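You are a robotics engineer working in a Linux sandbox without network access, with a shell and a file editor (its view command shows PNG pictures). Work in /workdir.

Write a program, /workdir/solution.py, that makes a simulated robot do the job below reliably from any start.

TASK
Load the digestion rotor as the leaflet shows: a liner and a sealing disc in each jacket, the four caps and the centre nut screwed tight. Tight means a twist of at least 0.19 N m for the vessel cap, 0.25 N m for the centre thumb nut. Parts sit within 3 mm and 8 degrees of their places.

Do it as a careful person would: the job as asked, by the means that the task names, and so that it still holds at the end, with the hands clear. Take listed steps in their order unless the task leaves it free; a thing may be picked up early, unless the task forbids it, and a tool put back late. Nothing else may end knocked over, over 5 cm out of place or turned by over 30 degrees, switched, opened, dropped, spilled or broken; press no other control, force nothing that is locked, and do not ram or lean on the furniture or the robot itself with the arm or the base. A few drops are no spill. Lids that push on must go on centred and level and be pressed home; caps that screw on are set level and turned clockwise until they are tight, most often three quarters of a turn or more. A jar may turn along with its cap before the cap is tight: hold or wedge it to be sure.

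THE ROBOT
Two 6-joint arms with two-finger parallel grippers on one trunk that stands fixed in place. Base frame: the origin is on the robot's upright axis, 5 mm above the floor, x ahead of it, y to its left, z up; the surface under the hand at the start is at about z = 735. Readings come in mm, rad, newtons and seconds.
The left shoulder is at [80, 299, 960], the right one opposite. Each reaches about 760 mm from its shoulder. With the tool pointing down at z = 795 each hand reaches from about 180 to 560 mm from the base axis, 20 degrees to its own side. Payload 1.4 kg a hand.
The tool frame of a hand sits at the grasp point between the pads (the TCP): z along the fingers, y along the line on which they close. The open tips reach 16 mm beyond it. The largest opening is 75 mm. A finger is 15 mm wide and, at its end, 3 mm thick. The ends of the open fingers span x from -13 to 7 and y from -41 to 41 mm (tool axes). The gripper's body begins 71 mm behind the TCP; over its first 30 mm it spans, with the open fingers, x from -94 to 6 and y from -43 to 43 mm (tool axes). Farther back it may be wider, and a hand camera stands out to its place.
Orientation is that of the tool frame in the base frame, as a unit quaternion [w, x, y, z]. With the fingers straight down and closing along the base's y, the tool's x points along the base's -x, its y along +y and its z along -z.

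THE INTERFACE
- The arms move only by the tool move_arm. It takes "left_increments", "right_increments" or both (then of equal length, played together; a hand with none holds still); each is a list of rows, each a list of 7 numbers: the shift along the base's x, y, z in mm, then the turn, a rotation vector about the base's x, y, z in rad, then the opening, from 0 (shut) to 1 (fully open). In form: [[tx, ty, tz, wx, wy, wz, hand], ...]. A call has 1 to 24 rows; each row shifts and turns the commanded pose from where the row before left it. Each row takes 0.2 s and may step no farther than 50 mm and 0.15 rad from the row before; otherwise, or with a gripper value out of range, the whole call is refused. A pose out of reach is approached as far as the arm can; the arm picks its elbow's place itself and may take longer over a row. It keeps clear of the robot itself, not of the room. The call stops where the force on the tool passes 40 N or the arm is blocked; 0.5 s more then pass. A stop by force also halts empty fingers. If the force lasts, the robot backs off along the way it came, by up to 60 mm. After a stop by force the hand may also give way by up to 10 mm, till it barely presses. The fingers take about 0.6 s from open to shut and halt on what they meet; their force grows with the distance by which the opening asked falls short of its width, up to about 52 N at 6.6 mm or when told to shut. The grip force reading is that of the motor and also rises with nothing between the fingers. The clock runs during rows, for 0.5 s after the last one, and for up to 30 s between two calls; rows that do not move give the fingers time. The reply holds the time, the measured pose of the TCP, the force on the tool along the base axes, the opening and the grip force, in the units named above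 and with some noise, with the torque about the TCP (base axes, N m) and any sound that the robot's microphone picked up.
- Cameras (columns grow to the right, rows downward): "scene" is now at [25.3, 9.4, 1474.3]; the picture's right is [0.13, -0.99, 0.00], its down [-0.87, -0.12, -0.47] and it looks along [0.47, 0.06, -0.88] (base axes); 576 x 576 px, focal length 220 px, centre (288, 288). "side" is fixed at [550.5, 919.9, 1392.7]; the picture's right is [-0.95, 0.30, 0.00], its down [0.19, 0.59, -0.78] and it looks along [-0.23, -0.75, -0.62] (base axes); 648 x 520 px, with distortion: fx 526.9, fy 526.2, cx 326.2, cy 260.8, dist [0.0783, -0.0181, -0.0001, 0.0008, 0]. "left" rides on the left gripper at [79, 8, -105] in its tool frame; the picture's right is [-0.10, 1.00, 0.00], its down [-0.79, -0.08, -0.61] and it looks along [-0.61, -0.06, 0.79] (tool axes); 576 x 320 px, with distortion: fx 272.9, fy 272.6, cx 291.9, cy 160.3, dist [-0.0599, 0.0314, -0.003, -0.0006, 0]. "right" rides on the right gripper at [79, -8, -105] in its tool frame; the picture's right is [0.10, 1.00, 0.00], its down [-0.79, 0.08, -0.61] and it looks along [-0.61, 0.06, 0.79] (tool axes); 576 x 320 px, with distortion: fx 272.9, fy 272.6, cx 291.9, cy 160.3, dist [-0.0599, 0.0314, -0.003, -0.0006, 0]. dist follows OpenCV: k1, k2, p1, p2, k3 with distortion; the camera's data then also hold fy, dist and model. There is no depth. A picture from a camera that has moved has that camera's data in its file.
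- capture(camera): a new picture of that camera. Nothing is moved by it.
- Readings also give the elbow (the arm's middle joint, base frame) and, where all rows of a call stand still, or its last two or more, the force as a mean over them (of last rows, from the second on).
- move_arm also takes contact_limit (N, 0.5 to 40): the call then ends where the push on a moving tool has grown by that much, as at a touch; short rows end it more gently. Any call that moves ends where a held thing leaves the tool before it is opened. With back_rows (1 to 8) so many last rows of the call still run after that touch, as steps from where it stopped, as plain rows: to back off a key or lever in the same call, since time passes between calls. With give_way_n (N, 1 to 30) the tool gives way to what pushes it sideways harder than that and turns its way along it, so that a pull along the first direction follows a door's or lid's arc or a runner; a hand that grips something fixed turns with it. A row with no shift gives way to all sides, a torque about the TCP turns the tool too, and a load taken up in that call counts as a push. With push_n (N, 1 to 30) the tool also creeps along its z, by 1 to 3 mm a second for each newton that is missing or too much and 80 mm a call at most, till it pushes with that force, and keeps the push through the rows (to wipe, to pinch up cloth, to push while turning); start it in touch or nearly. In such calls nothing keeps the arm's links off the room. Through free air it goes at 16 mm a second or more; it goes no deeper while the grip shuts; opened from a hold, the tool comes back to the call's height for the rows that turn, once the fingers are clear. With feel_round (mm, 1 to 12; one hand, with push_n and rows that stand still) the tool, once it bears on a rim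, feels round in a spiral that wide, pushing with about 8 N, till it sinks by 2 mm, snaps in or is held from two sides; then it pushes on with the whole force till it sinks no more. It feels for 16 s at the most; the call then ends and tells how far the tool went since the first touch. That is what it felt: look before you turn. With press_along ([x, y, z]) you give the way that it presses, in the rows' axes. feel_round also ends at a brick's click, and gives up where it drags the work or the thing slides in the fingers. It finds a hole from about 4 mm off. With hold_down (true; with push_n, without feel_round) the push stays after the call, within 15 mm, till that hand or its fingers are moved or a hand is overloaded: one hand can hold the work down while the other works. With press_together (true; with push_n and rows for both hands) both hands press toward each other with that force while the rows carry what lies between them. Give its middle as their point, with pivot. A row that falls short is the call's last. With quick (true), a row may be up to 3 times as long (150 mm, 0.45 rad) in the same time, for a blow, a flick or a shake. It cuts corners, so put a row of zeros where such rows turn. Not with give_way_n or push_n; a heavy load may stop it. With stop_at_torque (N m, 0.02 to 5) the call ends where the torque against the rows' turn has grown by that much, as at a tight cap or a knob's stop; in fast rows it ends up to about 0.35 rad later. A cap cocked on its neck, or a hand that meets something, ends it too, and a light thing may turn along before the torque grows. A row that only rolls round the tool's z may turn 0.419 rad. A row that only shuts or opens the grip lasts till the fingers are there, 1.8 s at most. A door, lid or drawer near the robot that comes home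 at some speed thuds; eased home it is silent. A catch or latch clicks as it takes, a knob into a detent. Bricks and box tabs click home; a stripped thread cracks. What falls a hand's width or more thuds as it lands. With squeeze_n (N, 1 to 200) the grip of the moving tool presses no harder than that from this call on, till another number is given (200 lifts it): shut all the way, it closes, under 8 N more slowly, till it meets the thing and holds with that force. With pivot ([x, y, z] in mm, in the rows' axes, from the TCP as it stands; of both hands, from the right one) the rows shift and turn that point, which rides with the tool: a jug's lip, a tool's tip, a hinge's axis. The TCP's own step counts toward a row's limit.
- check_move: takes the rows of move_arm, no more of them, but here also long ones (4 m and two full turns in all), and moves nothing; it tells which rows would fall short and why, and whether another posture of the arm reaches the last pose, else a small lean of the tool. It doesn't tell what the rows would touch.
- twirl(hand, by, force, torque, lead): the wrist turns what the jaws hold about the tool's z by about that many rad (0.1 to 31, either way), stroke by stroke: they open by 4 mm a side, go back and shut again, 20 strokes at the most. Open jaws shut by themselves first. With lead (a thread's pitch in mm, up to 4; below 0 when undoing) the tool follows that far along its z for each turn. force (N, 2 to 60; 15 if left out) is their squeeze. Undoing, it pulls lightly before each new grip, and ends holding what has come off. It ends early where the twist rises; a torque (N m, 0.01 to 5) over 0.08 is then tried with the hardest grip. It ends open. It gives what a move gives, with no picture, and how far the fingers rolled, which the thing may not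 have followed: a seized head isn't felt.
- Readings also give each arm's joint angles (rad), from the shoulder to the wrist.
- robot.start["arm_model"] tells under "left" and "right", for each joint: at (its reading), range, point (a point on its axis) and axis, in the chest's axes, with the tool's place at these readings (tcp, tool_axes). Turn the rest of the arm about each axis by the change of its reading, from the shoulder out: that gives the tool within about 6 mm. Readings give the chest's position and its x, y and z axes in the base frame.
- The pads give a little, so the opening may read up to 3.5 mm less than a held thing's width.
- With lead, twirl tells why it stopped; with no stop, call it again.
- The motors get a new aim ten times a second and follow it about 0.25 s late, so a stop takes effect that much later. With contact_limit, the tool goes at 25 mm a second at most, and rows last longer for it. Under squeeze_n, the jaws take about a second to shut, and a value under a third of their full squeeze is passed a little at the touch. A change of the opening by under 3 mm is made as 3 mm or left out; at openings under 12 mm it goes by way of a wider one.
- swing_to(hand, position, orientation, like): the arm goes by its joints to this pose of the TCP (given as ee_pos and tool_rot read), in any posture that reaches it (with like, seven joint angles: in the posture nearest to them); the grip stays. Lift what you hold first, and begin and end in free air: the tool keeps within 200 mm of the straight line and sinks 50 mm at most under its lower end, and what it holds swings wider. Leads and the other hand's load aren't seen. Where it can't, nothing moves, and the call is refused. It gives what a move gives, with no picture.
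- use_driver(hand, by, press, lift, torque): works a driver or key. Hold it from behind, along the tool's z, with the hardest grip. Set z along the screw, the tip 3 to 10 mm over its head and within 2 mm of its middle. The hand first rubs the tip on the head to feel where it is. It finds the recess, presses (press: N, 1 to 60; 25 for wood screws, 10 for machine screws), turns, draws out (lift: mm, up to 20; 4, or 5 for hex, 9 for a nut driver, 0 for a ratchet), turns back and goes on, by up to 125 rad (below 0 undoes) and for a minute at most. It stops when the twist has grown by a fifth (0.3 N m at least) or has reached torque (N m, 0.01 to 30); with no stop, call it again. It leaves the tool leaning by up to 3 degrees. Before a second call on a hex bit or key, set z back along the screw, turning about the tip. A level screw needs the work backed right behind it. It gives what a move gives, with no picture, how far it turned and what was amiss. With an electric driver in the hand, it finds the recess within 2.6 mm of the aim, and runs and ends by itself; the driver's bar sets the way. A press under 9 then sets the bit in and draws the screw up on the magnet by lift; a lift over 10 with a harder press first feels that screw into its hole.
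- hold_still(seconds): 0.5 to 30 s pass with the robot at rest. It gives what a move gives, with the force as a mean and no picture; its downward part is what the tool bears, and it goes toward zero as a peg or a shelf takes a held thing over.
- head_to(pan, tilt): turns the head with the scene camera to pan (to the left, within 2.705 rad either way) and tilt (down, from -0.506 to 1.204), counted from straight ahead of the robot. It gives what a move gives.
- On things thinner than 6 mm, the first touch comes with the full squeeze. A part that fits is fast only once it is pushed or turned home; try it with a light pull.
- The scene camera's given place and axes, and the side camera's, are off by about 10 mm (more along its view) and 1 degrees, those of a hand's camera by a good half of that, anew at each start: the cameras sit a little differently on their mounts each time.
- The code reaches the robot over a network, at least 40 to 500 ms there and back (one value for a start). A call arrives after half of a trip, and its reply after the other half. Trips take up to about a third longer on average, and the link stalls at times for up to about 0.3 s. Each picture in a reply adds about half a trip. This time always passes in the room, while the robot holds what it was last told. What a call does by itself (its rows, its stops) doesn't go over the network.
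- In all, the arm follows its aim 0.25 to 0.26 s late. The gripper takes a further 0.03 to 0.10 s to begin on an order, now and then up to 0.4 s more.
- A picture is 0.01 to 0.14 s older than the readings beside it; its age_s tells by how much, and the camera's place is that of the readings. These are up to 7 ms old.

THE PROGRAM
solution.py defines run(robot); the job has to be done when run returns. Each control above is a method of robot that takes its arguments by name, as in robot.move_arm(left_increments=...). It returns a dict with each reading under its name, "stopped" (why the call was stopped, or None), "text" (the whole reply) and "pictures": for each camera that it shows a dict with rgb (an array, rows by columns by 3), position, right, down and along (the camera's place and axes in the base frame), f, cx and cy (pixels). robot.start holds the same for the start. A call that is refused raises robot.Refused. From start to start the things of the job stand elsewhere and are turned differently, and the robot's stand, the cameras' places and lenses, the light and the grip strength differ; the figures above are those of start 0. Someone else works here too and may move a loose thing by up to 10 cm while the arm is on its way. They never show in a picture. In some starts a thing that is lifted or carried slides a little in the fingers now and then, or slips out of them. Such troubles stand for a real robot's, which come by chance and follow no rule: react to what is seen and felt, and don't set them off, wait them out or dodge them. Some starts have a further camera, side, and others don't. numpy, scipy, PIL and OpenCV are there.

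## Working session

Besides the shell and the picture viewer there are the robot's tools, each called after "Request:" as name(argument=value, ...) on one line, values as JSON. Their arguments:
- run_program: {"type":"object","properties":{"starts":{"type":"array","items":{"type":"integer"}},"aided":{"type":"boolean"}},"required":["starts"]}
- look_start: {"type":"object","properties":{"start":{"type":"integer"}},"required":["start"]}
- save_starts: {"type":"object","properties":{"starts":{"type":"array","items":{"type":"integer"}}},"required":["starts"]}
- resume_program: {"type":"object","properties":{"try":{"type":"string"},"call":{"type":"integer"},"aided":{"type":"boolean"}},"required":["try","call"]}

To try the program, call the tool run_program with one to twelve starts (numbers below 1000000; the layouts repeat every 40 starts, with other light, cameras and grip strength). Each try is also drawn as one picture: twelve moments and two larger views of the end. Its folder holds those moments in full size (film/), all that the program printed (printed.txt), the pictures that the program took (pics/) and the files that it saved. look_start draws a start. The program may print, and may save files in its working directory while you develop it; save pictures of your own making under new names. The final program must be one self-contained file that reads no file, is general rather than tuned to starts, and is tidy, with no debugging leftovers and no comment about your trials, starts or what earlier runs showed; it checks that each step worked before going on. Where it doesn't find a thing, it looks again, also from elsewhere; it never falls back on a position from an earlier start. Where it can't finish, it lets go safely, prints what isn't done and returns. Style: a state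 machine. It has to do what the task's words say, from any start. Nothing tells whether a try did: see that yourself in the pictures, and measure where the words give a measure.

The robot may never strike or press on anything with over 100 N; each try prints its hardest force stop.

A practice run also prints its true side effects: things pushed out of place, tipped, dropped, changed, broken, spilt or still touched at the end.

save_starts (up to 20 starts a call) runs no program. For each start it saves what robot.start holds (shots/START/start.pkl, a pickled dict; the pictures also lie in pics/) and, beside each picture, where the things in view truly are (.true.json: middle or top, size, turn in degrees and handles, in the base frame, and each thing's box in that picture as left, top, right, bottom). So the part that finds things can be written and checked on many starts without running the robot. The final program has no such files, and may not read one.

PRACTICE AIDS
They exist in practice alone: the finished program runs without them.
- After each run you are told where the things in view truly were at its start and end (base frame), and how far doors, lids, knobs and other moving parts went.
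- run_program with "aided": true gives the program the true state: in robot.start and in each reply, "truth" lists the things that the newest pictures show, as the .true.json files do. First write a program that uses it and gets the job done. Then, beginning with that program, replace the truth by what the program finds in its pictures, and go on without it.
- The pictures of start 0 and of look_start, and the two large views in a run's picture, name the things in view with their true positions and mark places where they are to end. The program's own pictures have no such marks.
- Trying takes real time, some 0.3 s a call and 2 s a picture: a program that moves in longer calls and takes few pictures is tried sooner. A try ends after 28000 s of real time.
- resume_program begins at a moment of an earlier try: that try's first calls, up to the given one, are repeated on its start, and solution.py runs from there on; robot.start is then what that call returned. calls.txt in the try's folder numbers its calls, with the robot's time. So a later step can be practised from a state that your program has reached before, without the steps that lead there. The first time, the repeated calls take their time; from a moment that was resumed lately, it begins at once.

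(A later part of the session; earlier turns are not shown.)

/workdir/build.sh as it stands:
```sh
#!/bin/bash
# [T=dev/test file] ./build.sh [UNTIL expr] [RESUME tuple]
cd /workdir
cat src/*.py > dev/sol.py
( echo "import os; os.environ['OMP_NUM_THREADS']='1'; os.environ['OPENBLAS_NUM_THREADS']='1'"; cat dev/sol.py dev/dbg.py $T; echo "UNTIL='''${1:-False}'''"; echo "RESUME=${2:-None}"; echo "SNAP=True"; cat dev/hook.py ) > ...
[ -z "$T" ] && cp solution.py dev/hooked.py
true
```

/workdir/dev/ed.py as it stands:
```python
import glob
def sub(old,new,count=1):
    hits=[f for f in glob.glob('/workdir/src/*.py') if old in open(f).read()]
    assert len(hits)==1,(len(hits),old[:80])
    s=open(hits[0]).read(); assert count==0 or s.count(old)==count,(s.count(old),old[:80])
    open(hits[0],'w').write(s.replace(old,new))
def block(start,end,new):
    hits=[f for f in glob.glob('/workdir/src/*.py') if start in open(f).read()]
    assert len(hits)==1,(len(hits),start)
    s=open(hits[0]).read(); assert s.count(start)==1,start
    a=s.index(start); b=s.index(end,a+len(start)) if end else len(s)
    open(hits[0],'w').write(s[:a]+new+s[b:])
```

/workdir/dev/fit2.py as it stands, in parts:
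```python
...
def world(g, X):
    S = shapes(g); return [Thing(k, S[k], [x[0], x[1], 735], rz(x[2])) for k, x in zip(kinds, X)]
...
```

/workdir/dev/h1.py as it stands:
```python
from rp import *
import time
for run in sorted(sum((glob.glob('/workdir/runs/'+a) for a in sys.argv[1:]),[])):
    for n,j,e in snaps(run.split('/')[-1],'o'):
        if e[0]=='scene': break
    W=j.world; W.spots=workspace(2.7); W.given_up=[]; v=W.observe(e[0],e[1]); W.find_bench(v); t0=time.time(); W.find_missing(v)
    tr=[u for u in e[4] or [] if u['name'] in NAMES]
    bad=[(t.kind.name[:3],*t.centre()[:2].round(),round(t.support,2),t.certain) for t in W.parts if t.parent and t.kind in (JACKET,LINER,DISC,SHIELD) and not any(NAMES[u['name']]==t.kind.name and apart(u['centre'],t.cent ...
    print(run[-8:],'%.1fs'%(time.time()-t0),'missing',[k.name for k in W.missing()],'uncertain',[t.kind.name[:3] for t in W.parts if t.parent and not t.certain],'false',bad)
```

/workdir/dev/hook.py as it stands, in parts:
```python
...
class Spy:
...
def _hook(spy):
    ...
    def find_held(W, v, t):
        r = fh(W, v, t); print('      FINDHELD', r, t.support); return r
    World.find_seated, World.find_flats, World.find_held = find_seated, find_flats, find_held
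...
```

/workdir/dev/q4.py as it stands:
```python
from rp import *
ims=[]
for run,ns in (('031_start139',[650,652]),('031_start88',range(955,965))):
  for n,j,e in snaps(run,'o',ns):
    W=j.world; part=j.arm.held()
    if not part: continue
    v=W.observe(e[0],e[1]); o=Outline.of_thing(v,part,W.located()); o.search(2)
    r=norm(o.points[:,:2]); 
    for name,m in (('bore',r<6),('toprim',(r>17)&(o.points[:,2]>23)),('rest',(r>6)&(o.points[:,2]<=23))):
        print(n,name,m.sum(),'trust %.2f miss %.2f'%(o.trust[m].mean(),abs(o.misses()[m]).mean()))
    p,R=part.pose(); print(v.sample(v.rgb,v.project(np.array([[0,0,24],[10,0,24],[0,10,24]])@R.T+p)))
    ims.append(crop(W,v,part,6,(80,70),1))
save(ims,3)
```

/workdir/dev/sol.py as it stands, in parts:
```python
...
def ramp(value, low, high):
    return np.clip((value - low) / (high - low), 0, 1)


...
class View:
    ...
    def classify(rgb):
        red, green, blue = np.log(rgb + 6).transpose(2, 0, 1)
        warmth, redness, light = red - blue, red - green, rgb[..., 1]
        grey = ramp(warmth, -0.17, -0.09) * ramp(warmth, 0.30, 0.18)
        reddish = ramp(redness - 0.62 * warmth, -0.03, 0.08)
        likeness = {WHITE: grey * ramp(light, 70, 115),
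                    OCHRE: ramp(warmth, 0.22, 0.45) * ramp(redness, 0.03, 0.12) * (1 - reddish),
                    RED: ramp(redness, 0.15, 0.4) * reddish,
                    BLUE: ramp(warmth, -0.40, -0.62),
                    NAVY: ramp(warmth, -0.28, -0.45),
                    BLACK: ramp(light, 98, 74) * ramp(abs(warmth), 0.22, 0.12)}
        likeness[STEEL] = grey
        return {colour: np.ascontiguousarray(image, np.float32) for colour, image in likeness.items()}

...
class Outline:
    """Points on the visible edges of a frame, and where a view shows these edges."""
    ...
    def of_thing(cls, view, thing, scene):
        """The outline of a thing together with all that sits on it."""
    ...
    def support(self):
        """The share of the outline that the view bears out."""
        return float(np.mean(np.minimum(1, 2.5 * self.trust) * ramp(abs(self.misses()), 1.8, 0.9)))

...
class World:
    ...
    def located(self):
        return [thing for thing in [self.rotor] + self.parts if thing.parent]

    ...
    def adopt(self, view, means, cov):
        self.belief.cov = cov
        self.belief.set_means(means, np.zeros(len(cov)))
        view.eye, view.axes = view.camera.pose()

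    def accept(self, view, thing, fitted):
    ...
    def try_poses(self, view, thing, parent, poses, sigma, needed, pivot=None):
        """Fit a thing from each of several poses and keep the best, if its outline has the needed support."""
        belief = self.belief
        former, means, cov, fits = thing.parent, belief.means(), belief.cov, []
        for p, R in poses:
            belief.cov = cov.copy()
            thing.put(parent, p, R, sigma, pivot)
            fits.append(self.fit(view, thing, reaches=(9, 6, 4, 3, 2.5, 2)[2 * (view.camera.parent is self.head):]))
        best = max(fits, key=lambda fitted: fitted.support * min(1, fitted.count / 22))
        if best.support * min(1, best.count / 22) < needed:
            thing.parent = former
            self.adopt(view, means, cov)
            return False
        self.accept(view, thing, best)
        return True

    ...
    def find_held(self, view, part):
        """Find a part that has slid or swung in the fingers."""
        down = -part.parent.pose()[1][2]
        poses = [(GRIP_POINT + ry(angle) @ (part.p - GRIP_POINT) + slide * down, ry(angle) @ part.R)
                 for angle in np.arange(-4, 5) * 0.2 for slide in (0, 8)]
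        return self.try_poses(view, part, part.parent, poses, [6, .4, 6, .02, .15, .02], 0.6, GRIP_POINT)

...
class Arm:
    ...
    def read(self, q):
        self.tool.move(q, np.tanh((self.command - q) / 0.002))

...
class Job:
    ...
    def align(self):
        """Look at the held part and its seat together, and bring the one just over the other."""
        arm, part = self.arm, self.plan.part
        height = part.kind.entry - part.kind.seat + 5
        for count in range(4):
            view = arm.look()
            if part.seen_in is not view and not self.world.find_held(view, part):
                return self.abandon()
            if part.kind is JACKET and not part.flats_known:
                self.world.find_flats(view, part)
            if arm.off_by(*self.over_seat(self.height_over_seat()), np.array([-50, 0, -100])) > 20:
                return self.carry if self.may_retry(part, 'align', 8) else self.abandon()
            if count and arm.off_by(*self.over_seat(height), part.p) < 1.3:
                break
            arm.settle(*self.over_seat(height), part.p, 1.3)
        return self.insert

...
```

```bash
cd /workdir/dev && cat > e74.py <<'EOF'
from ed import *
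sub('''ramp(light, 98, 74) * ramp(abs(warmth), 0.22, 0.12)}''','''ramp(light, 98, 74) * ramp(abs(warmth) - 0.1 * ramp(light, 60, 35), 0.22, 0.12)}''')
sub('''        best = max(fits, key=lambda fitted: fitted.support * min(1, fitted.count / 22))
        if best.support * min(1, best.count / 22) < needed:
            thing.parent = former
            self.adopt(view, means, cov)
            return False
        self.accept(view, thing, best)
''','''        merits = np.array([fitted.support * min(1, fitted.count / 22) for fitted in fits])
        best = np.argmax(merits - 0.008 * np.arange(len(fits)))
        if merits[best] < needed:
            thing.parent = former
            self.adopt(view, means, cov)
            return False
        self.accept(view, thing, fits[best])
''')
sub('''"""Fit a thing from each of several poses and keep the best, if its outline has the needed support."""''','''"""Fit a thing from several poses, the likeliest first, and keep the best if it has the needed support."""''')
sub('''for angle in np.arange(-4, 5) * 0.2 for slide in (0, 8)]''','''for angle in sorted(np.arange(-4, 5) * 0.2, key=abs) for slide in (0, 8)]''')
sub('''        """Find a part that has slid or swung in the fingers."""
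''','''        """Find a part in the fingers, where it may have slid or swung. False if it is not seen where it should be."""
        if part.seen_in is view or len(Outline.of_thing(view, part, self.located()).points) < 22:
            return True
''')
sub('''            if part.seen_in is not view and not self.world.find_held(view, part):''','''            if not self.world.find_held(view, part):''')
EOF
python e74.py; python - <<'EOF'
s=open('hook.py').read()
s=s.replace("r = fh(W, v, t); print('      FINDHELD', r, t.support); return r","seen = t.seen_in is v; r = fh(W, v, t)\n        if not seen: print('      FINDHELD', r if t.seen_in is v or not r else 'Blind', t.support)\n        return r")
open('hook.py','w').write(s)
EOF
cd ..; ./build.sh "spy.n>2200"; cd dev; python q4.py | head -4; sed -i 's/ W.given_up=\[\];//' h1.py; python h1.py '031*' '030*'; grep -h "held.*sup" ../runs/03[01]*/out.txt | awk '{print int($NF*10)}' | sort -n | uniq -c
```

```text
650 bore 28 trust 0.67 miss 0.17
650 toprim 16 trust 0.18 miss 0.68
650 rest 15 trust 0.81 miss 0.34
[[  5.1   6.4   7.7]
start116 0.9s missing [] uncertain ['jac', 'lin'] false [('lin', np.float64(580.0), np.float64(742.0), 1.0, True)]
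start123 0.8s missing [] uncertain ['jac'] false [('lin', np.float64(398.0), np.float64(613.0), 0.97, True), ('lin', np.float64(606.0), np.float64(299.0), 0.98, True)]
start125 1.0s missing [] uncertain [] false []
start126 1.0s missing [] uncertain ['jac', 'jac'] false [('jac', np.float64(341.0), np.float64(352.0), 0.99, True), ('jac', np.float64(631.0), np.float64(141.0), 0.89, False), ('jac', np.float64(440.0), np.float64(337.0), 0.96, True), ('jac', np.float64(518.0), np.float64(348.0), 0.87, False), ('sea', np.float64(331.0), np.float64(-22.0), 1.0, True), ('sea', np.float64(343.0), np.float64(190.0), 1.0, True), ('sea', np.float64(325.0), np.float64(288.0), 1.0, True), ('lin', np.float64(484.0), np.float64(263.0), 1.0, True), ('lin', np.float64(336.0), np.float64(441.0), 1.0, True), ('lin', np.float64(263.0), np.float64(170.0), 1.0, True), ('lin', np.float64(645.0), np.float64(228.0), 0.96, True)]
start130 1.1s missing ['sealing disc'] uncertain ['jac'] false []
start132 1.0s missing [] uncertain ['jac'] false []
_start84 1.0s missing [] uncertain [] false []
_start88 0.9s missing [] uncertain [] false []
_start89 1.1s missing ['sealing disc'] uncertain ['jac', 'cen'] false []
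_start97 1.7s missing ['sealing disc'] uncertain ['jac', 'lin'] false [('lin', np.float64(843.0), np.float64(-304.0), 0.9, False)]
start116 0.8s missing [] uncertain ['jac', 'lin'] false [('lin', np.float64(580.0), np.float64(742.0), 1.0, True)]
start133 1.0s missing [] uncertain ['jac'] false [('jac', np.float64(531.0), np.float64(584.0), 0.95, True), ('jac', np.float64(383.0), np.float64(442.0), 0.95, True), ('lin', np.float64(374.0), np.float64(646.0), 1.0, True), ('lin', np.float64(596.0), np.float64(370.0), 1.0, True)]
start134 1.0s missing [] uncertain ['jac', 'jac'] false []
start135 0.9s missing [] uncertain ['jac'] false [('jac', np.float64(409.0), np.float64(349.0), 0.91, True), ('jac', np.float64(399.0), np.float64(251.0), 0.91, True), ('jac', np.float64(447.0), np.float64(491.0), 0.85, False), ('jac', np.float64(672.0), np.float64(396.0), 0.92, True), ('sea', np.float64(393.0), np.float64(415.0), 1.0, True), ('lin', np.float64(368.0), np.float64(577.0), 1.0, True), ('lin', np.float64(563.0), np.float64(546.0), 0.95, True), ('lin', np.float64(696.0), np.float64(105.0), 0.93, True), ('lin', np.float64(669.0), np.float64(196.0), 1.0, True)]
start136 0.9s missing [] uncertain [] false []
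start138 1.0s missing [] uncertain ['jac', 'jac', 'jac'] false []
start139 1.0s missing [] uncertain ['jac'] false [('shi', np.float64(361.0), np.float64(-234.0), 1.0, True), ('jac', np.float64(461.0), np.float64(613.0), 0.88, False), ('sea', np.float64(599.0), np.float64(242.0), 1.0, True), ('lin', np.float64(421.0), np.float64(531.0), 1.0, True), ('lin', np.float64(541.0), np.float64(606.0), 1.0, True), ('lin', np.float64(608.0), np.float64(421.0), 0.93, True)]
start140 1.0s missing [] uncertain ['jac'] false [('lin', np.float64(706.0), np.float64(417.0), 0.98, True)]
start143 0.8s missing [] uncertain ['jac'] false []
start154 0.8s missing [] uncertain ['jac'] false []
_start88 0.8s missing [] uncertain [] false []
_start89 1.0s missing ['sealing disc'] uncertain ['jac', 'cen'] false []
      4 5
     16 6
     95 7
    501 8
    553 9
      8 10
```

Request:
run_program(starts=[138,144,145,146,147,148,149,150,151,152,153,155], aided=true)

```text
start 138: the program ran to its end; ended at 1211 s after 785 calls; force stops 0; side effects: none; picture: runs/032_start138/film.png
truly, at the start (base frame, mm): pressure jacket middle [459.0, 264.0, 778.0], turned 89.0 degrees; sample liner middle [291.0, 494.0, 774.0], turned -115.0 degrees; sealing disc middle [355.0, 250.0, 747.0], turned 115.0 degrees; pressure jacket middle [392.0, 373.0, 778.0], turned -53.0 degrees; sample liner middle [627.0, -4.0, 774.0], turned 167.0 degrees; sealing disc middle [275.0, -99.0, 747.0], turned -72.0 degrees; pressure jacket middle [563.0, 582.0, 778.0], turned 132.0 degrees; sample liner middle [373.0, 510.0, 774.0], turned -19.0 degrees; sealing disc middle [457.0, 320.0, 747.0], turned 24.0 degrees; pressure jacket middle [436.0, 499.0, 778.0], turned -96.0 degrees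; sample liner middle [240.0, 283.0, 774.0], turned 61.0 degrees; sealing disc middle [261.0, 130.0, 747.0], turned -124.0 degrees; rotor shield middle [471.0, -87.0, 750.0], turned 88.0 degrees; vessel cap middle [304.0, -271.0, 757.0], turned 109.0 degrees; vessel cap middle [411.0, -388.0, 757.0], turned -69.0 degrees; vessel cap middle [297.0, -187.0, 757.0], turned 46.0 degrees
truly, at the end (base frame, mm): pressure jacket middle [496.0, 77.0, 794.0], turned 86.0 degrees; sample liner middle [421.0, 159.0, 808.0], turned 152.0 degrees; sealing disc middle [495.0, 77.0, 844.0], turned 79.0 degrees; pressure jacket middle [499.0, 155.0, 794.0], turned -34.0 degrees; sample liner middle [418.0, 81.0, 808.0], turned 178.0 degrees; sealing disc middle [421.0, 159.0, 844.0], turned -43.0 degrees; pressure jacket middle [418.0, 81.0, 794.0], turned 145.0 degrees; sample liner middle [496.0, 77.0, 808.0], turned -76.0 degrees; sealing disc middle [499.0, 155.0, 844.0], turned 1.0 degrees; pressure jacket middle [422.0, 159.0, 794.0], turned -154.0 degrees; sample liner middle [499.0, 155.0, 808.0], turned 37.0 degrees; sealing disc middle [418.0, 81.0, 844.0], turned -152.0 degrees; rotor shield middle [459.0, 118.0, 874.0], turned 127.0 degrees; vessel cap middle [422.0, 159.0, 842.0], turned 151.0 degrees; vessel cap middle [499.0, 155.0, 842.0], turned -25.0 degrees; vessel cap middle [496.0, 77.0, 842.0], turned 88.0 degrees
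t1211 w1791 n785 [4, 4, 4, 4, 1, 1] 5 survey1 search3 choose23 inspec4 approa20 grasp19 carry18 align18 insert18 releas18 check18 screw5 recove1 finish1 report1

start 144: the program ran to its end; ended at 1721 s after 806 calls; force stops 0; side effects: none; picture: runs/032_start144/film.png
truly, at the start (base frame, mm): pressure jacket middle [288.0, 11.0, 778.0], turned -75.0 degrees; sample liner middle [572.0, 424.0, 774.0], turned 4.0 degrees; sealing disc middle [252.0, 278.0, 747.0], turned -6.0 degrees; pressure jacket middle [362.0, 288.0, 778.0], turned -26.0 degrees; sample liner middle [299.0, 187.0, 774.0], turned 24.0 degrees; sealing disc middle [592.0, 84.0, 747.0], turned 162.0 degrees; pressure jacket middle [232.0, 173.0, 778.0], turned -162.0 degrees; sample liner middle [417.0, 354.0, 774.0], turned 11.0 degrees; sealing disc middle [284.0, -70.0, 747.0], turned -70.0 degrees; pressure jacket middle [428.0, 181.0, 778.0], turned -155.0 degrees; sample liner middle [580.0, -10.0, 774.0], turned -109.0 degrees; sealing disc middle [211.0, -254.0, 747.0], turned -144.0 degrees; rotor shield middle [426.0, -204.0, 750.0], turned -6.0 degrees; vessel cap middle [417.0, -465.0, 757.0], turned 163.0 degrees; vessel cap middle [661.0, -227.0, 757.0], turned 33.0 degrees; vessel cap middle [652.0, -90.0, 757.0], turned -129.0 degrees
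truly, at the end (base frame, mm): pressure jacket middle [389.0, 64.0, 794.0], turned -37.0 degrees; sample liner middle [460.0, -21.0, 808.0], turned -41.0 degrees; sealing disc middle [460.0, -21.0, 844.0], turned 27.0 degrees; pressure jacket middle [467.0, 57.0, 794.0], turned 23.0 degrees; sample liner middle [383.0, -14.0, 808.0], turned -1.0 degrees; sealing disc middle [390.0, 64.0, 844.0], turned 144.0 degrees; pressure jacket middle [460.0, -21.0, 794.0], turned 84.0 degrees; sample liner middle [389.0, 64.0, 808.0], turned -40.0 degrees; sealing disc middle [383.0, -14.0, 844.0], turned -79.0 degrees; pressure jacket middle [382.0, -14.0, 794.0], turned 82.0 degrees; sample liner middle [467.0, 57.0, 808.0], turned -83.0 degrees; sealing disc middle [468.0, 57.0, 844.0], turned -122.0 degrees; rotor shield middle [425.0, 22.0, 875.0], turned 61.0 degrees; vessel cap middle [382.0, -14.0, 842.0], turned -118.0 degrees; vessel cap middle [389.0, 64.0, 842.0], turned 14.0 degrees; vessel cap middle [460.0, -21.0, 842.0], turned -49.0 degrees
t1720 w2234 n806 [4, 4, 4, 4, 1, 1] 5 survey1 search2 choose21 inspec4 approa19 grasp19 carry18 align18 insert18 releas18 check18 set_do1 screw5 finish1 report1

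start 145: the program ran to its end; ended at 1548 s after 993 calls; force stops 0; side effects: none; picture: runs/032_start145/film.png
truly, at the start (base frame, mm): pressure jacket middle [473.0, 180.0, 787.0], turned -5.0 degrees; sample liner middle [592.0, 500.0, 783.0], turned -147.0 degrees; sealing disc middle [384.0, 336.0, 756.0], turned -148.0 degrees; pressure jacket middle [522.0, 251.0, 787.0], turned 118.0 degrees; sample liner middle [537.0, 342.0, 783.0], turned 24.0 degrees; sealing disc middle [697.0, 221.0, 756.0], turned 162.0 degrees; pressure jacket middle [401.0, 231.0, 787.0], turned 116.0 degrees; sample liner middle [665.0, 88.0, 783.0], turned 9.0 degrees; sealing disc middle [352.0, 173.0, 756.0], turned 176.0 degrees; pressure jacket middle [491.0, 474.0, 787.0], turned 15.0 degrees; sample liner middle [365.0, -11.0, 783.0], turned -51.0 degrees; sealing disc middle [281.0, -205.0, 756.0], turned -52.0 degrees; rotor shield middle [507.0, -160.0, 759.0], turned -100.0 degrees; vessel cap middle [349.0, -130.0, 766.0], turned -44.0 degrees; vessel cap middle [684.0, -143.0, 766.0], turned -164.0 degrees; vessel cap middle [429.0, -285.0, 766.0], turned -148.0 degrees
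truly, at the end (base frame, mm): pressure jacket middle [476.0, 9.0, 803.0], turned 18.0 degrees; sample liner middle [566.0, 72.0, 817.0], turned 144.0 degrees; sealing disc middle [490.0, 85.0, 853.0], turned 157.0 degrees; pressure jacket middle [490.0, 86.0, 803.0], turned 79.0 degrees; sample liner middle [476.0, 9.0, 817.0], turned 30.0 degrees; sealing disc middle [566.0, 72.0, 853.0], turned 122.0 degrees; pressure jacket middle [553.0, -5.0, 803.0], turned 139.0 degrees; sample liner middle [553.0, -5.0, 817.0], turned -13.0 degrees; sealing disc middle [477.0, 9.0, 853.0], turned 156.0 degrees; pressure jacket middle [566.0, 72.0, 803.0], turned -41.0 degrees; sample liner middle [490.0, 85.0, 817.0], turned -61.0 degrees; sealing disc middle [553.0, -4.0, 853.0], turned -73.0 degrees; rotor shield middle [522.0, 41.0, 883.0], turned -40.0 degrees; vessel cap middle [490.0, 86.0, 851.0], turned -16.0 degrees; vessel cap middle [566.0, 72.0, 851.0], turned -128.0 degrees; vessel cap middle [476.0, 9.0, 851.0], turned -103.0 degrees
t1548 w2225 n993 [4, 4, 4, 4, 1, 1] 5 survey1 search1 choose20 inspec4 approa19 grasp19 carry18 align18 insert18 releas18 check18 set_do1 screw5 finish1 report1

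start 146: the program ran to its end; ended at 1013 s after 407 calls; force stops 0; side effects: none; picture: runs/032_start146/film.png
truly, at the start (base frame, mm): pressure jacket middle [273.0, 366.0, 770.0], turned -81.0 degrees; sample liner middle [292.0, 445.0, 766.0], turned 47.0 degrees; sealing disc middle [360.0, 387.0, 739.0], turned -3.0 degrees; pressure jacket middle [579.0, 539.0, 770.0], turned -113.0 degrees; sample liner middle [615.0, 254.0, 766.0], turned -20.0 degrees; sealing disc middle [306.0, 280.0, 739.0], turned 99.0 degrees; pressure jacket middle [397.0, 325.0, 770.0], turned -13.0 degrees; sample liner middle [490.0, 236.0, 766.0], turned 100.0 degrees; sealing disc middle [628.0, 112.0, 739.0], turned -24.0 degrees; pressure jacket middle [615.0, 401.0, 770.0], turned 128.0 degrees; sample liner middle [264.0, 219.0, 766.0], turned 118.0 degrees; sealing disc middle [350.0, 209.0, 739.0], turned 100.0 degrees; rotor shield middle [482.0, -97.0, 742.0], turned -93.0 degrees; vessel cap middle [330.0, -1.0, 749.0], turned -107.0 degrees; vessel cap middle [300.0, -127.0, 749.0], turned 170.0 degrees; vessel cap middle [686.0, -18.0, 749.0], turned 67.0 degrees
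truly, at the end (base frame, mm): pressure jacket middle [516.0, 135.0, 786.0], turned -90.0 degrees; sample liner middle [292.0, 445.0, 766.0], turned 47.0 degrees; sealing disc middle [360.0, 387.0, 739.0], turned -3.0 degrees; pressure jacket middle [439.0, 57.0, 786.0], turned -90.0 degrees; sample liner middle [615.0, 254.0, 766.0], turned -20.0 degrees; sealing disc middle [306.0, 280.0, 739.0], turned 99.0 degrees; pressure jacket middle [439.0, 135.0, 786.0], turned -30.0 degrees; sample liner middle [490.0, 236.0, 766.0], turned 100.0 degrees; sealing disc middle [628.0, 112.0, 739.0], turned -24.0 degrees; pressure jacket middle [590.0, 317.0, 749.0], turned 0.0 degrees; sample liner middle [264.0, 219.0, 766.0], turned 118.0 degrees; sealing disc middle [350.0, 209.0, 739.0], turned 100.0 degrees; rotor shield middle [482.0, -97.0, 742.0], turned -93.0 degrees; vessel cap middle [330.0, -1.0, 749.0], turned -107.0 degrees; vessel cap middle [300.0, -127.0, 749.0], turned 170.0 degrees; vessel cap middle [686.0, -18.0, 749.0], turned 67.0 degrees
t1012 w1082 n407 [3, 0, 0, 0, 0, 0] 0 survey1 search6 choose19 inspec4 approa5 grasp4 carry4 align3 insert3 releas3 check3 recove1 drag8 finish1 report1

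start 147: the program ran to its end; ended at 1319 s after 784 calls; force stops 0; side effects: none; picture: runs/032_start147/film.png
truly, at the start (base frame, mm): pressure jacket middle [440.0, 419.0, 770.0], turned -94.0 degrees; sample liner middle [414.0, 302.0, 766.0], turned -93.0 degrees; sealing disc middle [245.0, -73.0, 739.0], turned -134.0 degrees; pressure jacket middle [365.0, 204.0, 770.0], turned -140.0 degrees; sample liner middle [294.0, 355.0, 766.0], turned 174.0 degrees; sealing disc middle [390.0, 137.0, 739.0], turned 155.0 degrees; pressure jacket middle [202.0, 247.0, 770.0], turned -94.0 degrees; sample liner middle [570.0, -14.0, 766.0], turned 154.0 degrees; sealing disc middle [259.0, 266.0, 739.0], turned -96.0 degrees; pressure jacket middle [348.0, 292.0, 770.0], turned -91.0 degrees; sample liner middle [567.0, 197.0, 766.0], turned -14.0 degrees; sealing disc middle [217.0, -179.0, 739.0], turned 170.0 degrees; rotor shield middle [615.0, -183.0, 742.0], turned 177.0 degrees; vessel cap middle [451.0, -323.0, 749.0], turned 145.0 degrees; vessel cap middle [319.0, -281.0, 749.0], turned -92.0 degrees; vessel cap middle [551.0, -353.0, 749.0], turned 147.0 degrees
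truly, at the end (base frame, mm): pressure jacket middle [390.0, 46.0, 786.0], turned -152.0 degrees; sample liner middle [390.0, 46.0, 800.0], turned -140.0 degrees; sealing disc middle [389.0, 45.0, 836.0], turned -98.0 degrees; pressure jacket middle [466.0, -33.0, 786.0], turned -152.0 degrees; sample liner middle [466.0, -33.0, 800.0], turned 97.0 degrees; sealing disc middle [465.0, -33.0, 836.0], turned 135.0 degrees; pressure jacket middle [388.0, -32.0, 786.0], turned 87.0 degrees; sample liner middle [468.0, 45.0, 800.0], turned 83.0 degrees; sealing disc middle [468.0, 45.0, 836.0], turned -86.0 degrees; pressure jacket middle [468.0, 45.0, 786.0], turned -92.0 degrees; sample liner middle [389.0, -32.0, 800.0], turned 29.0 degrees; sealing disc middle [388.0, -32.0, 836.0], turned 104.0 degrees; rotor shield middle [429.0, 7.0, 867.0], turned 169.0 degrees; vessel cap middle [466.0, -33.0, 834.0], turned 151.0 degrees; vessel cap middle [390.0, 46.0, 834.0], turned 1.0 degrees; vessel cap middle [388.0, -32.0, 834.0], turned -162.0 degrees
t1319 w1890 n784 [4, 4, 4, 4, 1, 1] 5 survey1 search2 choose21 inspec4 approa19 grasp18 carry18 align18 insert18 releas18 check18 screw5 finish1 report1

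start 148: the program ran to its end; ended at 1408 s after 899 calls; force stops 0; side effects: none; picture: runs/032_start148/film.png
truly, at the start (base frame, mm): pressure jacket middle [351.0, -86.0, 771.0], turned 57.0 degrees; sample liner middle [331.0, 192.0, 767.0], turned -61.0 degrees; sealing disc middle [264.0, 200.0, 740.0], turned -120.0 degrees; pressure jacket middle [371.0, 38.0, 771.0], turned 142.0 degrees; sample liner middle [519.0, 469.0, 767.0], turned 53.0 degrees; sealing disc middle [652.0, -69.0, 740.0], turned -26.0 degrees; pressure jacket middle [649.0, 136.0, 771.0], turned 5.0 degrees; sample liner middle [402.0, 295.0, 767.0], turned 142.0 degrees; sealing disc middle [496.0, 202.0, 740.0], turned 102.0 degrees; pressure jacket middle [630.0, 3.0, 771.0], turned -8.0 degrees; sample liner middle [661.0, 345.0, 767.0], turned 114.0 degrees; sealing disc middle [382.0, -249.0, 740.0], turned -121.0 degrees; rotor shield middle [614.0, -220.0, 743.0], turned -95.0 degrees; vessel cap middle [430.0, -477.0, 750.0], turned -173.0 degrees; vessel cap middle [550.0, -434.0, 750.0], turned 153.0 degrees; vessel cap middle [337.0, -381.0, 750.0], turned 140.0 degrees
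truly, at the end (base frame, mm): pressure jacket middle [465.0, -71.0, 787.0], turned 88.0 degrees; sample liner middle [465.0, 6.0, 801.0], turned -78.0 degrees; sealing disc middle [464.0, -71.0, 837.0], turned -152.0 degrees; pressure jacket middle [465.0, 7.0, 787.0], turned 147.0 degrees; sample liner middle [543.0, 6.0, 801.0], turned -23.0 degrees; sealing disc middle [542.0, -71.0, 837.0], turned -34.0 degrees; pressure jacket middle [542.0, -72.0, 787.0], turned 149.0 degrees; sample liner middle [464.0, -71.0, 801.0], turned 146.0 degrees; sealing disc middle [465.0, 6.0, 837.0], turned 78.0 degrees; pressure jacket middle [543.0, 6.0, 787.0], turned -32.0 degrees; sample liner middle [542.0, -72.0, 801.0], turned 69.0 degrees; sealing disc middle [543.0, 6.0, 837.0], turned -98.0 degrees; rotor shield middle [505.0, -32.0, 868.0], turned -95.0 degrees; vessel cap middle [542.0, -72.0, 835.0], turned -152.0 degrees; vessel cap middle [465.0, -71.0, 835.0], turned -164.0 degrees; vessel cap middle [465.0, 7.0, 835.0], turned 153.0 degrees
t1408 w2068 n899 [4, 4, 4, 4, 1, 1] 5 survey1 search3 choose23 inspec4 approa20 grasp20 carry18 align18 insert18 releas18 check18 set_do2 screw5 finish1 report1

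start 149: the program ran to its end; ended at 1522 s after 786 calls; force stops 0; side effects: none; picture: runs/032_start149/film.png
truly, at the start (base frame, mm): pressure jacket middle [318.0, 310.0, 772.0], turned -108.0 degrees; sample liner middle [521.0, 485.0, 768.0], turned 45.0 degrees; sealing disc middle [369.0, 201.0, 741.0], turned -165.0 degrees; pressure jacket middle [284.0, 1.0, 772.0], turned 173.0 degrees; sample liner middle [260.0, 191.0, 768.0], turned -96.0 degrees; sealing disc middle [238.0, 397.0, 741.0], turned 97.0 degrees; pressure jacket middle [337.0, 389.0, 772.0], turned -33.0 degrees; sample liner middle [288.0, 97.0, 768.0], turned -160.0 degrees; sealing disc middle [430.0, -124.0, 741.0], turned -91.0 degrees; pressure jacket middle [325.0, 499.0, 772.0], turned -103.0 degrees; sample liner middle [500.0, -67.0, 768.0], turned -9.0 degrees; sealing disc middle [342.0, -247.0, 741.0], turned -69.0 degrees; rotor shield middle [709.0, -113.0, 744.0], turned 101.0 degrees; vessel cap middle [481.0, -414.0, 751.0], turned 64.0 degrees; vessel cap middle [349.0, -172.0, 751.0], turned 131.0 degrees; vessel cap middle [586.0, -445.0, 751.0], turned -104.0 degrees
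truly, at the end (base frame, mm): pressure jacket middle [405.0, 13.0, 788.0], turned 156.0 degrees; sample liner middle [471.0, 102.0, 802.0], turned -56.0 degrees; sealing disc middle [394.0, 90.0, 838.0], turned -177.0 degrees; pressure jacket middle [394.0, 90.0, 788.0], turned -142.0 degrees; sample liner middle [482.0, 25.0, 802.0], turned -59.0 degrees; sealing disc middle [471.0, 102.0, 838.0], turned 46.0 degrees; pressure jacket middle [470.0, 102.0, 788.0], turned -24.0 degrees; sample liner middle [394.0, 90.0, 802.0], turned -144.0 degrees; sealing disc middle [482.0, 25.0, 838.0], turned -66.0 degrees; pressure jacket middle [482.0, 25.0, 788.0], turned -144.0 degrees; sample liner middle [405.0, 13.0, 802.0], turned 12.0 degrees; sealing disc middle [405.0, 13.0, 838.0], turned -62.0 degrees; rotor shield middle [439.0, 58.0, 869.0], turned 94.0 degrees; vessel cap middle [394.0, 90.0, 836.0], turned 134.0 degrees; vessel cap middle [405.0, 13.0, 836.0], turned 161.0 degrees; vessel cap middle [482.0, 25.0, 836.0], turned -100.0 degrees
t1522 w2093 n786 [4, 4, 4, 4, 1, 1] 5 survey1 search2 choose21 inspec4 approa19 grasp18 carry18 align18 insert18 releas18 check18 screw5 finish1 report1

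start 150: the program ran to its end; ended at 1327 s after 816 calls; force stops 0; side effects: none; picture: runs/032_start150/film.png
truly, at the start (base frame, mm): pressure jacket middle [251.0, 281.0, 789.0], turned -173.0 degrees; sample liner middle [348.0, 279.0, 785.0], turned 63.0 degrees; sealing disc middle [282.0, 39.0, 758.0], turned 18.0 degrees; pressure jacket middle [247.0, 398.0, 789.0], turned -165.0 degrees; sample liner middle [414.0, 378.0, 785.0], turned 124.0 degrees; sealing disc middle [485.0, -3.0, 758.0], turned -122.0 degrees; pressure jacket middle [345.0, 616.0, 789.0], turned -64.0 degrees; sample liner middle [435.0, 311.0, 785.0], turned 42.0 degrees; sealing disc middle [316.0, 350.0, 758.0], turned -108.0 degrees; pressure jacket middle [410.0, 464.0, 789.0], turned -43.0 degrees; sample liner middle [595.0, 268.0, 785.0], turned 1.0 degrees; sealing disc middle [377.0, -153.0, 758.0], turned 166.0 degrees; rotor shield middle [653.0, -24.0, 761.0], turned -69.0 degrees; vessel cap middle [416.0, -347.0, 768.0], turned -23.0 degrees; vessel cap middle [289.0, -132.0, 768.0], turned -104.0 degrees; vessel cap middle [390.0, -61.0, 768.0], turned -147.0 degrees
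truly, at the end (base frame, mm): pressure jacket middle [410.0, 106.0, 805.0], turned 147.0 degrees; sample liner middle [411.0, 184.0, 819.0], turned 22.0 degrees; sealing disc middle [410.0, 184.0, 855.0], turned 35.0 degrees; pressure jacket middle [489.0, 183.0, 805.0], turned -153.0 degrees; sample liner middle [489.0, 182.0, 819.0], turned 119.0 degrees; sealing disc middle [488.0, 104.0, 855.0], turned -119.0 degrees; pressure jacket middle [488.0, 105.0, 805.0], turned -153.0 degrees; sample liner middle [488.0, 105.0, 819.0], turned 9.0 degrees; sealing disc middle [410.0, 105.0, 855.0], turned -148.0 degrees; pressure jacket middle [411.0, 184.0, 805.0], turned -93.0 degrees; sample liner middle [410.0, 106.0, 819.0], turned 43.0 degrees; sealing disc middle [488.0, 182.0, 855.0], turned -141.0 degrees; rotor shield middle [450.0, 144.0, 886.0], turned -13.0 degrees; vessel cap middle [410.0, 106.0, 853.0], turned 28.0 degrees; vessel cap middle [411.0, 184.0, 853.0], turned -69.0 degrees; vessel cap middle [488.0, 105.0, 853.0], turned -122.0 degrees
t1327 w1900 n816 [4, 4, 4, 4, 1, 1] 5 survey1 search3 choose26 inspec4 approa23 grasp21 carry19 align20 insert20 releas18 check18 screw5 recove1 set_do2 finish1 report1

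start 151: the program ran to its end; ended at 1570 s after 839 calls; force stops 0; side effects: none; picture: runs/032_start151/film.png
truly, at the start (base frame, mm): pressure jacket middle [340.0, 593.0, 786.0], turned 144.0 degrees; sample liner middle [376.0, 436.0, 782.0], turned 4.0 degrees; sealing disc middle [580.0, 293.0, 755.0], turned -124.0 degrees; pressure jacket middle [270.0, 256.0, 786.0], turned 1.0 degrees; sample liner middle [441.0, 305.0, 782.0], turned -88.0 degrees; sealing disc middle [325.0, 481.0, 755.0], turned 30.0 degrees; pressure jacket middle [238.0, 439.0, 786.0], turned 15.0 degrees; sample liner middle [305.0, 192.0, 782.0], turned -144.0 degrees; sealing disc middle [668.0, 66.0, 755.0], turned 109.0 degrees; pressure jacket middle [559.0, 433.0, 786.0], turned 129.0 degrees; sample liner middle [534.0, 547.0, 782.0], turned 159.0 degrees; sealing disc middle [305.0, 91.0, 755.0], turned -82.0 degrees; rotor shield middle [571.0, -47.0, 758.0], turned -82.0 degrees; vessel cap middle [367.0, -191.0, 765.0], turned -107.0 degrees; vessel cap middle [619.0, -327.0, 765.0], turned 41.0 degrees; vessel cap middle [552.0, -224.0, 765.0], turned -151.0 degrees
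truly, at the end (base frame, mm): pressure jacket middle [432.0, 185.0, 802.0], turned 40.0 degrees; sample liner middle [432.0, 185.0, 816.0], turned -52.0 degrees; sealing disc middle [526.0, 127.0, 852.0], turned -147.0 degrees; pressure jacket middle [508.0, 203.0, 802.0], turned 41.0 degrees; sample liner middle [508.0, 203.0, 816.0], turned -63.0 degrees; sealing disc middle [508.0, 202.0, 852.0], turned 27.0 degrees; pressure jacket middle [526.0, 127.0, 802.0], turned -79.0 degrees; sample liner middle [526.0, 127.0, 816.0], turned -138.0 degrees; sealing disc middle [432.0, 186.0, 852.0], turned 87.0 degrees; pressure jacket middle [450.0, 109.0, 802.0], turned 161.0 degrees; sample liner middle [450.0, 109.0, 816.0], turned 171.0 degrees; sealing disc middle [451.0, 109.0, 852.0], turned -105.0 degrees; rotor shield middle [480.0, 156.0, 883.0], turned -45.0 degrees; vessel cap middle [432.0, 185.0, 850.0], turned -55.0 degrees; vessel cap middle [526.0, 127.0, 850.0], turned 113.0 degrees; vessel cap middle [508.0, 203.0, 850.0], turned -49.0 degrees
t1569 w2087 n839 [4, 4, 4, 4, 1, 1] 5 survey1 search4 choose25 approa21 grasp21 set_do2 inspec4 carry18 align20 insert20 releas18 check18 recove1 screw5 finish1 report1

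start 152: the program ran to its end; ended at 1269 s after 762 calls; force stops 0; side effects: none; picture: runs/032_start152/film.png
truly, at the start (base frame, mm): pressure jacket middle [450.0, 390.0, 780.0], turned 72.0 degrees; sample liner middle [364.0, 137.0, 776.0], turned 45.0 degrees; sealing disc middle [243.0, 23.0, 749.0], turned 20.0 degrees; pressure jacket middle [288.0, 160.0, 780.0], turned 145.0 degrees; sample liner middle [552.0, 361.0, 776.0], turned 107.0 degrees; sealing disc middle [378.0, 267.0, 749.0], turned -125.0 degrees; pressure jacket middle [661.0, 208.0, 780.0], turned 59.0 degrees; sample liner middle [441.0, 130.0, 776.0], turned 81.0 degrees; sealing disc middle [595.0, -112.0, 749.0], turned -46.0 degrees; pressure jacket middle [331.0, 68.0, 780.0], turned 25.0 degrees; sample liner middle [588.0, -29.0, 776.0], turned 42.0 degrees; sealing disc middle [286.0, -121.0, 749.0], turned 94.0 degrees; rotor shield middle [515.0, -311.0, 752.0], turned 77.0 degrees; vessel cap middle [396.0, -524.0, 759.0], turned 104.0 degrees; vessel cap middle [508.0, -460.0, 759.0], turned -57.0 degrees; vessel cap middle [199.0, -224.0, 759.0], turned 70.0 degrees
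truly, at the end (base frame, mm): pressure jacket middle [418.0, -40.0, 796.0], turned 16.0 degrees; sample liner middle [402.0, -116.0, 810.0], turned 11.0 degrees; sealing disc middle [494.0, -55.0, 846.0], turned -45.0 degrees; pressure jacket middle [402.0, -116.0, 796.0], turned 78.0 degrees; sample liner middle [417.0, -40.0, 810.0], turned 44.0 degrees; sealing disc middle [402.0, -116.0, 846.0], turned -166.0 degrees; pressure jacket middle [478.0, -132.0, 796.0], turned -44.0 degrees; sample liner middle [479.0, -132.0, 810.0], turned 111.0 degrees; sealing disc middle [479.0, -132.0, 846.0], turned -156.0 degrees; pressure jacket middle [494.0, -55.0, 796.0], turned 16.0 degrees; sample liner middle [494.0, -55.0, 810.0], turned 1.0 degrees; sealing disc middle [417.0, -41.0, 846.0], turned 108.0 degrees; rotor shield middle [448.0, -85.0, 877.0], turned 69.0 degrees; vessel cap middle [402.0, -116.0, 844.0], turned 168.0 degrees; vessel cap middle [494.0, -55.0, 844.0], turned -23.0 degrees; vessel cap middle [418.0, -40.0, 844.0], turned 179.0 degrees
t1268 w1834 n762 [4, 4, 4, 4, 1, 1] 5 survey1 search1 choose20 inspec4 approa19 grasp19 carry18 align18 insert18 releas18 check18 set_do1 screw5 finish1 report1

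start 153: the program ran to its end; ended at 1483 s after 979 calls; force stops 0; side effects: none; picture: runs/032_start153/film.png
truly, at the start (base frame, mm): pressure jacket middle [529.0, 100.0, 783.0], turned 171.0 degrees; sample liner middle [526.0, 317.0, 779.0], turned -77.0 degrees; sealing disc middle [503.0, 191.0, 752.0], turned 176.0 degrees; pressure jacket middle [418.0, 170.0, 783.0], turned 167.0 degrees; sample liner middle [659.0, 311.0, 779.0], turned 22.0 degrees; sealing disc middle [652.0, -84.0, 752.0], turned -56.0 degrees; pressure jacket middle [327.0, 391.0, 783.0], turned 105.0 degrees; sample liner middle [538.0, 433.0, 779.0], turned 125.0 degrees; sealing disc middle [413.0, 371.0, 752.0], turned 12.0 degrees; pressure jacket middle [455.0, 246.0, 783.0], turned -82.0 degrees; sample liner middle [353.0, 13.0, 779.0], turned 169.0 degrees; sealing disc middle [345.0, 104.0, 752.0], turned 92.0 degrees; rotor shield middle [522.0, -216.0, 755.0], turned -2.0 degrees; vessel cap middle [314.0, -99.0, 762.0], turned -14.0 degrees; vessel cap middle [656.0, -220.0, 762.0], turned -46.0 degrees; vessel cap middle [363.0, -186.0, 762.0], turned 66.0 degrees
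truly, at the end (base frame, mm): pressure jacket middle [565.0, -73.0, 799.0], turned -153.0 degrees; sample liner middle [566.0, 6.0, 813.0], turned -142.0 degrees; sealing disc middle [488.0, 7.0, 849.0], turned 152.0 degrees; pressure jacket middle [487.0, -71.0, 799.0], turned 147.0 degrees; sample liner middle [565.0, -72.0, 813.0], turned -25.0 degrees; sealing disc middle [566.0, -72.0, 849.0], turned -78.0 degrees; pressure jacket middle [566.0, 5.0, 799.0], turned 27.0 degrees; sample liner middle [489.0, 7.0, 813.0], turned 63.0 degrees; sealing disc middle [566.0, 6.0, 849.0], turned -61.0 degrees; pressure jacket middle [489.0, 7.0, 799.0], turned -153.0 degrees; sample liner middle [487.0, -71.0, 813.0], turned 157.0 degrees; sealing disc middle [487.0, -71.0, 849.0], turned 55.0 degrees; rotor shield middle [528.0, -33.0, 879.0], turned -11.0 degrees; vessel cap middle [565.0, -73.0, 847.0], turned -67.0 degrees; vessel cap middle [566.0, 5.0, 847.0], turned -13.0 degrees; vessel cap middle [487.0, -71.0, 847.0], turned 72.0 degrees
t1482 w2283 n979 [4, 4, 4, 4, 1, 1] 5 survey1 search1 choose20 inspec4 approa19 grasp19 carry18 align18 insert18 releas18 check18 set_do1 screw5 finish1 report1

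start 155: the program ran to its end; ended at 3138 s after 2264 calls; force stops 0; side effects: none; picture: runs/032_start155/film.png
truly, at the start (base frame, mm): pressure jacket middle [638.0, 123.0, 788.0], turned -59.0 degrees; sample liner middle [560.0, 138.0, 784.0], turned 118.0 degrees; sealing disc middle [346.0, -107.0, 757.0], turned -78.0 degrees; pressure jacket middle [663.0, -90.0, 788.0], turned 151.0 degrees; sample liner middle [491.0, 63.0, 784.0], turned 3.0 degrees; sealing disc middle [622.0, -208.0, 757.0], turned -84.0 degrees; pressure jacket middle [429.0, 198.0, 788.0], turned 136.0 degrees; sample liner middle [683.0, 216.0, 784.0], turned 64.0 degrees; sealing disc middle [411.0, -261.0, 757.0], turned 107.0 degrees; pressure jacket middle [356.0, 237.0, 788.0], turned 27.0 degrees; sample liner middle [371.0, -24.0, 784.0], turned 81.0 degrees; sealing disc middle [350.0, -426.0, 757.0], turned 143.0 degrees; rotor shield middle [619.0, -359.0, 760.0], turned 79.0 degrees; vessel cap middle [487.0, -642.0, 767.0], turned -61.0 degrees; vessel cap middle [523.0, -524.0, 767.0], turned -23.0 degrees; vessel cap middle [349.0, -647.0, 767.0], turned 3.0 degrees
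truly, at the end (base frame, mm): pressure jacket middle [556.0, -89.0, 804.0], turned -104.0 degrees; sample liner middle [479.0, -72.0, 818.0], turned 93.0 degrees; sealing disc middle [479.0, -72.0, 854.0], turned -63.0 degrees; pressure jacket middle [539.0, -165.0, 804.0], turned -163.0 degrees; sample liner middle [555.0, -89.0, 818.0], turned -14.0 degrees; sealing disc middle [555.0, -89.0, 854.0], turned -70.0 degrees; pressure jacket middle [463.0, -148.0, 804.0], turned 136.0 degrees; sample liner middle [539.0, -165.0, 818.0], turned -46.0 degrees; sealing disc middle [539.0, -166.0, 854.0], turned 87.0 degrees; pressure jacket middle [479.0, -72.0, 804.0], turned -44.0 degrees; sample liner middle [463.0, -148.0, 818.0], turned 70.0 degrees; sealing disc middle [462.0, -148.0, 854.0], turned -168.0 degrees; rotor shield middle [509.0, -118.0, 884.0], turned 98.0 degrees; vessel cap middle [539.0, -165.0, 852.0], turned -66.0 degrees; vessel cap middle [556.0, -89.0, 852.0], turned 36.0 degrees; vessel cap middle [479.0, -72.0, 852.0], turned 90.0 degrees
t3138 w4168 n2264 [4, 4, 4, 4, 1, 1] 5 survey1 search2 choose40 inspec4 approa38 grasp38 carry36 align148 insert148 releas18 check18 set_do20 screw5
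```

```bash
cd /workdir && python dev/sm.py '032*' | sed -E 's/ C[0-9]+:gcairS\((1[89]\.[0-9]+)\)/ C\1/g; s/(ai){7}/(7ai)/g' | cut -c1-1000
```

```text
032_start138  SEARCH14 J J J J L L L L D D246: SEARCH251 D D D C18.81 C18.95 C18.74(F z16.3 l0.0) C18.95 S643:g <DROP5>[REC651] SEARCH654 S N685:gcairS(38.02) finish
032_start144  SEARCH14 J J J SEARCH101 J L L L L D D D D299:g[down] D C18.79 C18.87 C18.93 C19.17 S N698:gcairS(38.20) finish
032_start145  SEARCH14 J J J J L L L L232:g[down] L D D D D C19.03 C18.74 C18.94 C18.74 S N866:gcairS(38.30) finish
032_start146  SEARCH14 J J J J92:gc <DROP6>[REC99] SEARCH102 drag drag drag J147:(FLIP) drag drag drag drag drag SEARCH198 SEARCH229 SEARCH368 SEARCH381 finish <Not done: 1 x jacket not in place, 4 x liner not in place, 4 x sealing disc not in place, >
032_start147  SEARCH14 J J J J L L L L D D D276: SEARCH279 D D C18.84 C18.85 C18.74 C18.80 S N681:gcairS(37.86) finish
032_start148  SEARCH14 J J J82:g[down] SEARCH96 J J L L L L245:g[down] L D D D D C18.97 SEARCH450 C18.89 C18.82 C19.00 S N785:gcairS(37.88) finish
032_start149  SEARCH14 J J J J L L L L D D D D C18.74 C365: SEARCH368 C18.79 C18.88 C18.74 S N662:gcairS(37.97) finish
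032_start150  SEARCH14 J J J J L L L L D D D D C18.95 C18.98 C469:gca(HB)irS(18.94) C543: SEARCH549 C18.86 S N661:gc <DROP1>[REC672] SEARCH675 N679:(FLIP) N683:g[down] N701:g[down] N717:gcaiaiairS(38.24)(T z-2.3 l0.8) finish
032_start151  SEARCH14 D17:g[down] SEARCH33 J J J90:gcaiair J L L L L217:gcaiair D D D286:g <there is nothing between the fingers>[REC291] D SEARCH315 D SEARCH342 C18.93(T z-2.0 l2.9) C18.76 C18.79 C603:g[down] C18.94 S N726:gcairS(37.78) finish
032_start152  SEARCH13 J J J J106:g[down] J L L L L D D D D311:gcair(F z17.5 l1.1) C18.83 C18.99 C18.77 C18.96 S N664:gcairS(38.51) finish
032_start153  SEARCH14 J J J J L L L L237:g[down] L D D D D C18.91 C19.35 C18.98 C19.64 S N852:gcairS(37.79) finish
032_start155  SEARCH13 J J J J111:g[down] J L L L L227:g[down] L D D D D C18.96(T z-2.0 l1.1) C18.83 C18.84 C19.06 S745:gc(7ai)[down] S805:gc(7ai)[down] S888:gc(7ai)[down] S966:gc(7ai)[down] S1045:gc(7ai)[down] S1120:gc(7ai)[down] S1204:gc(7ai)[down] S1272:gc(7ai)[down] S1351:gc(7ai)[down] S1427:gc(7ai)[down] SEARCH1501 S1504:gc(7ai)[down] S1574:gc(7ai)[down] S1643:gc(7ai)[down] S1711:gc(7ai)[down] S1782:gc(7ai)[down] S1863:gc(7ai)[down] S1941:gc(7ai)[down] S2026:gc(7ai)[down] S2100:gcaiaiaiaiair N2156:gcairS(39.12)
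```

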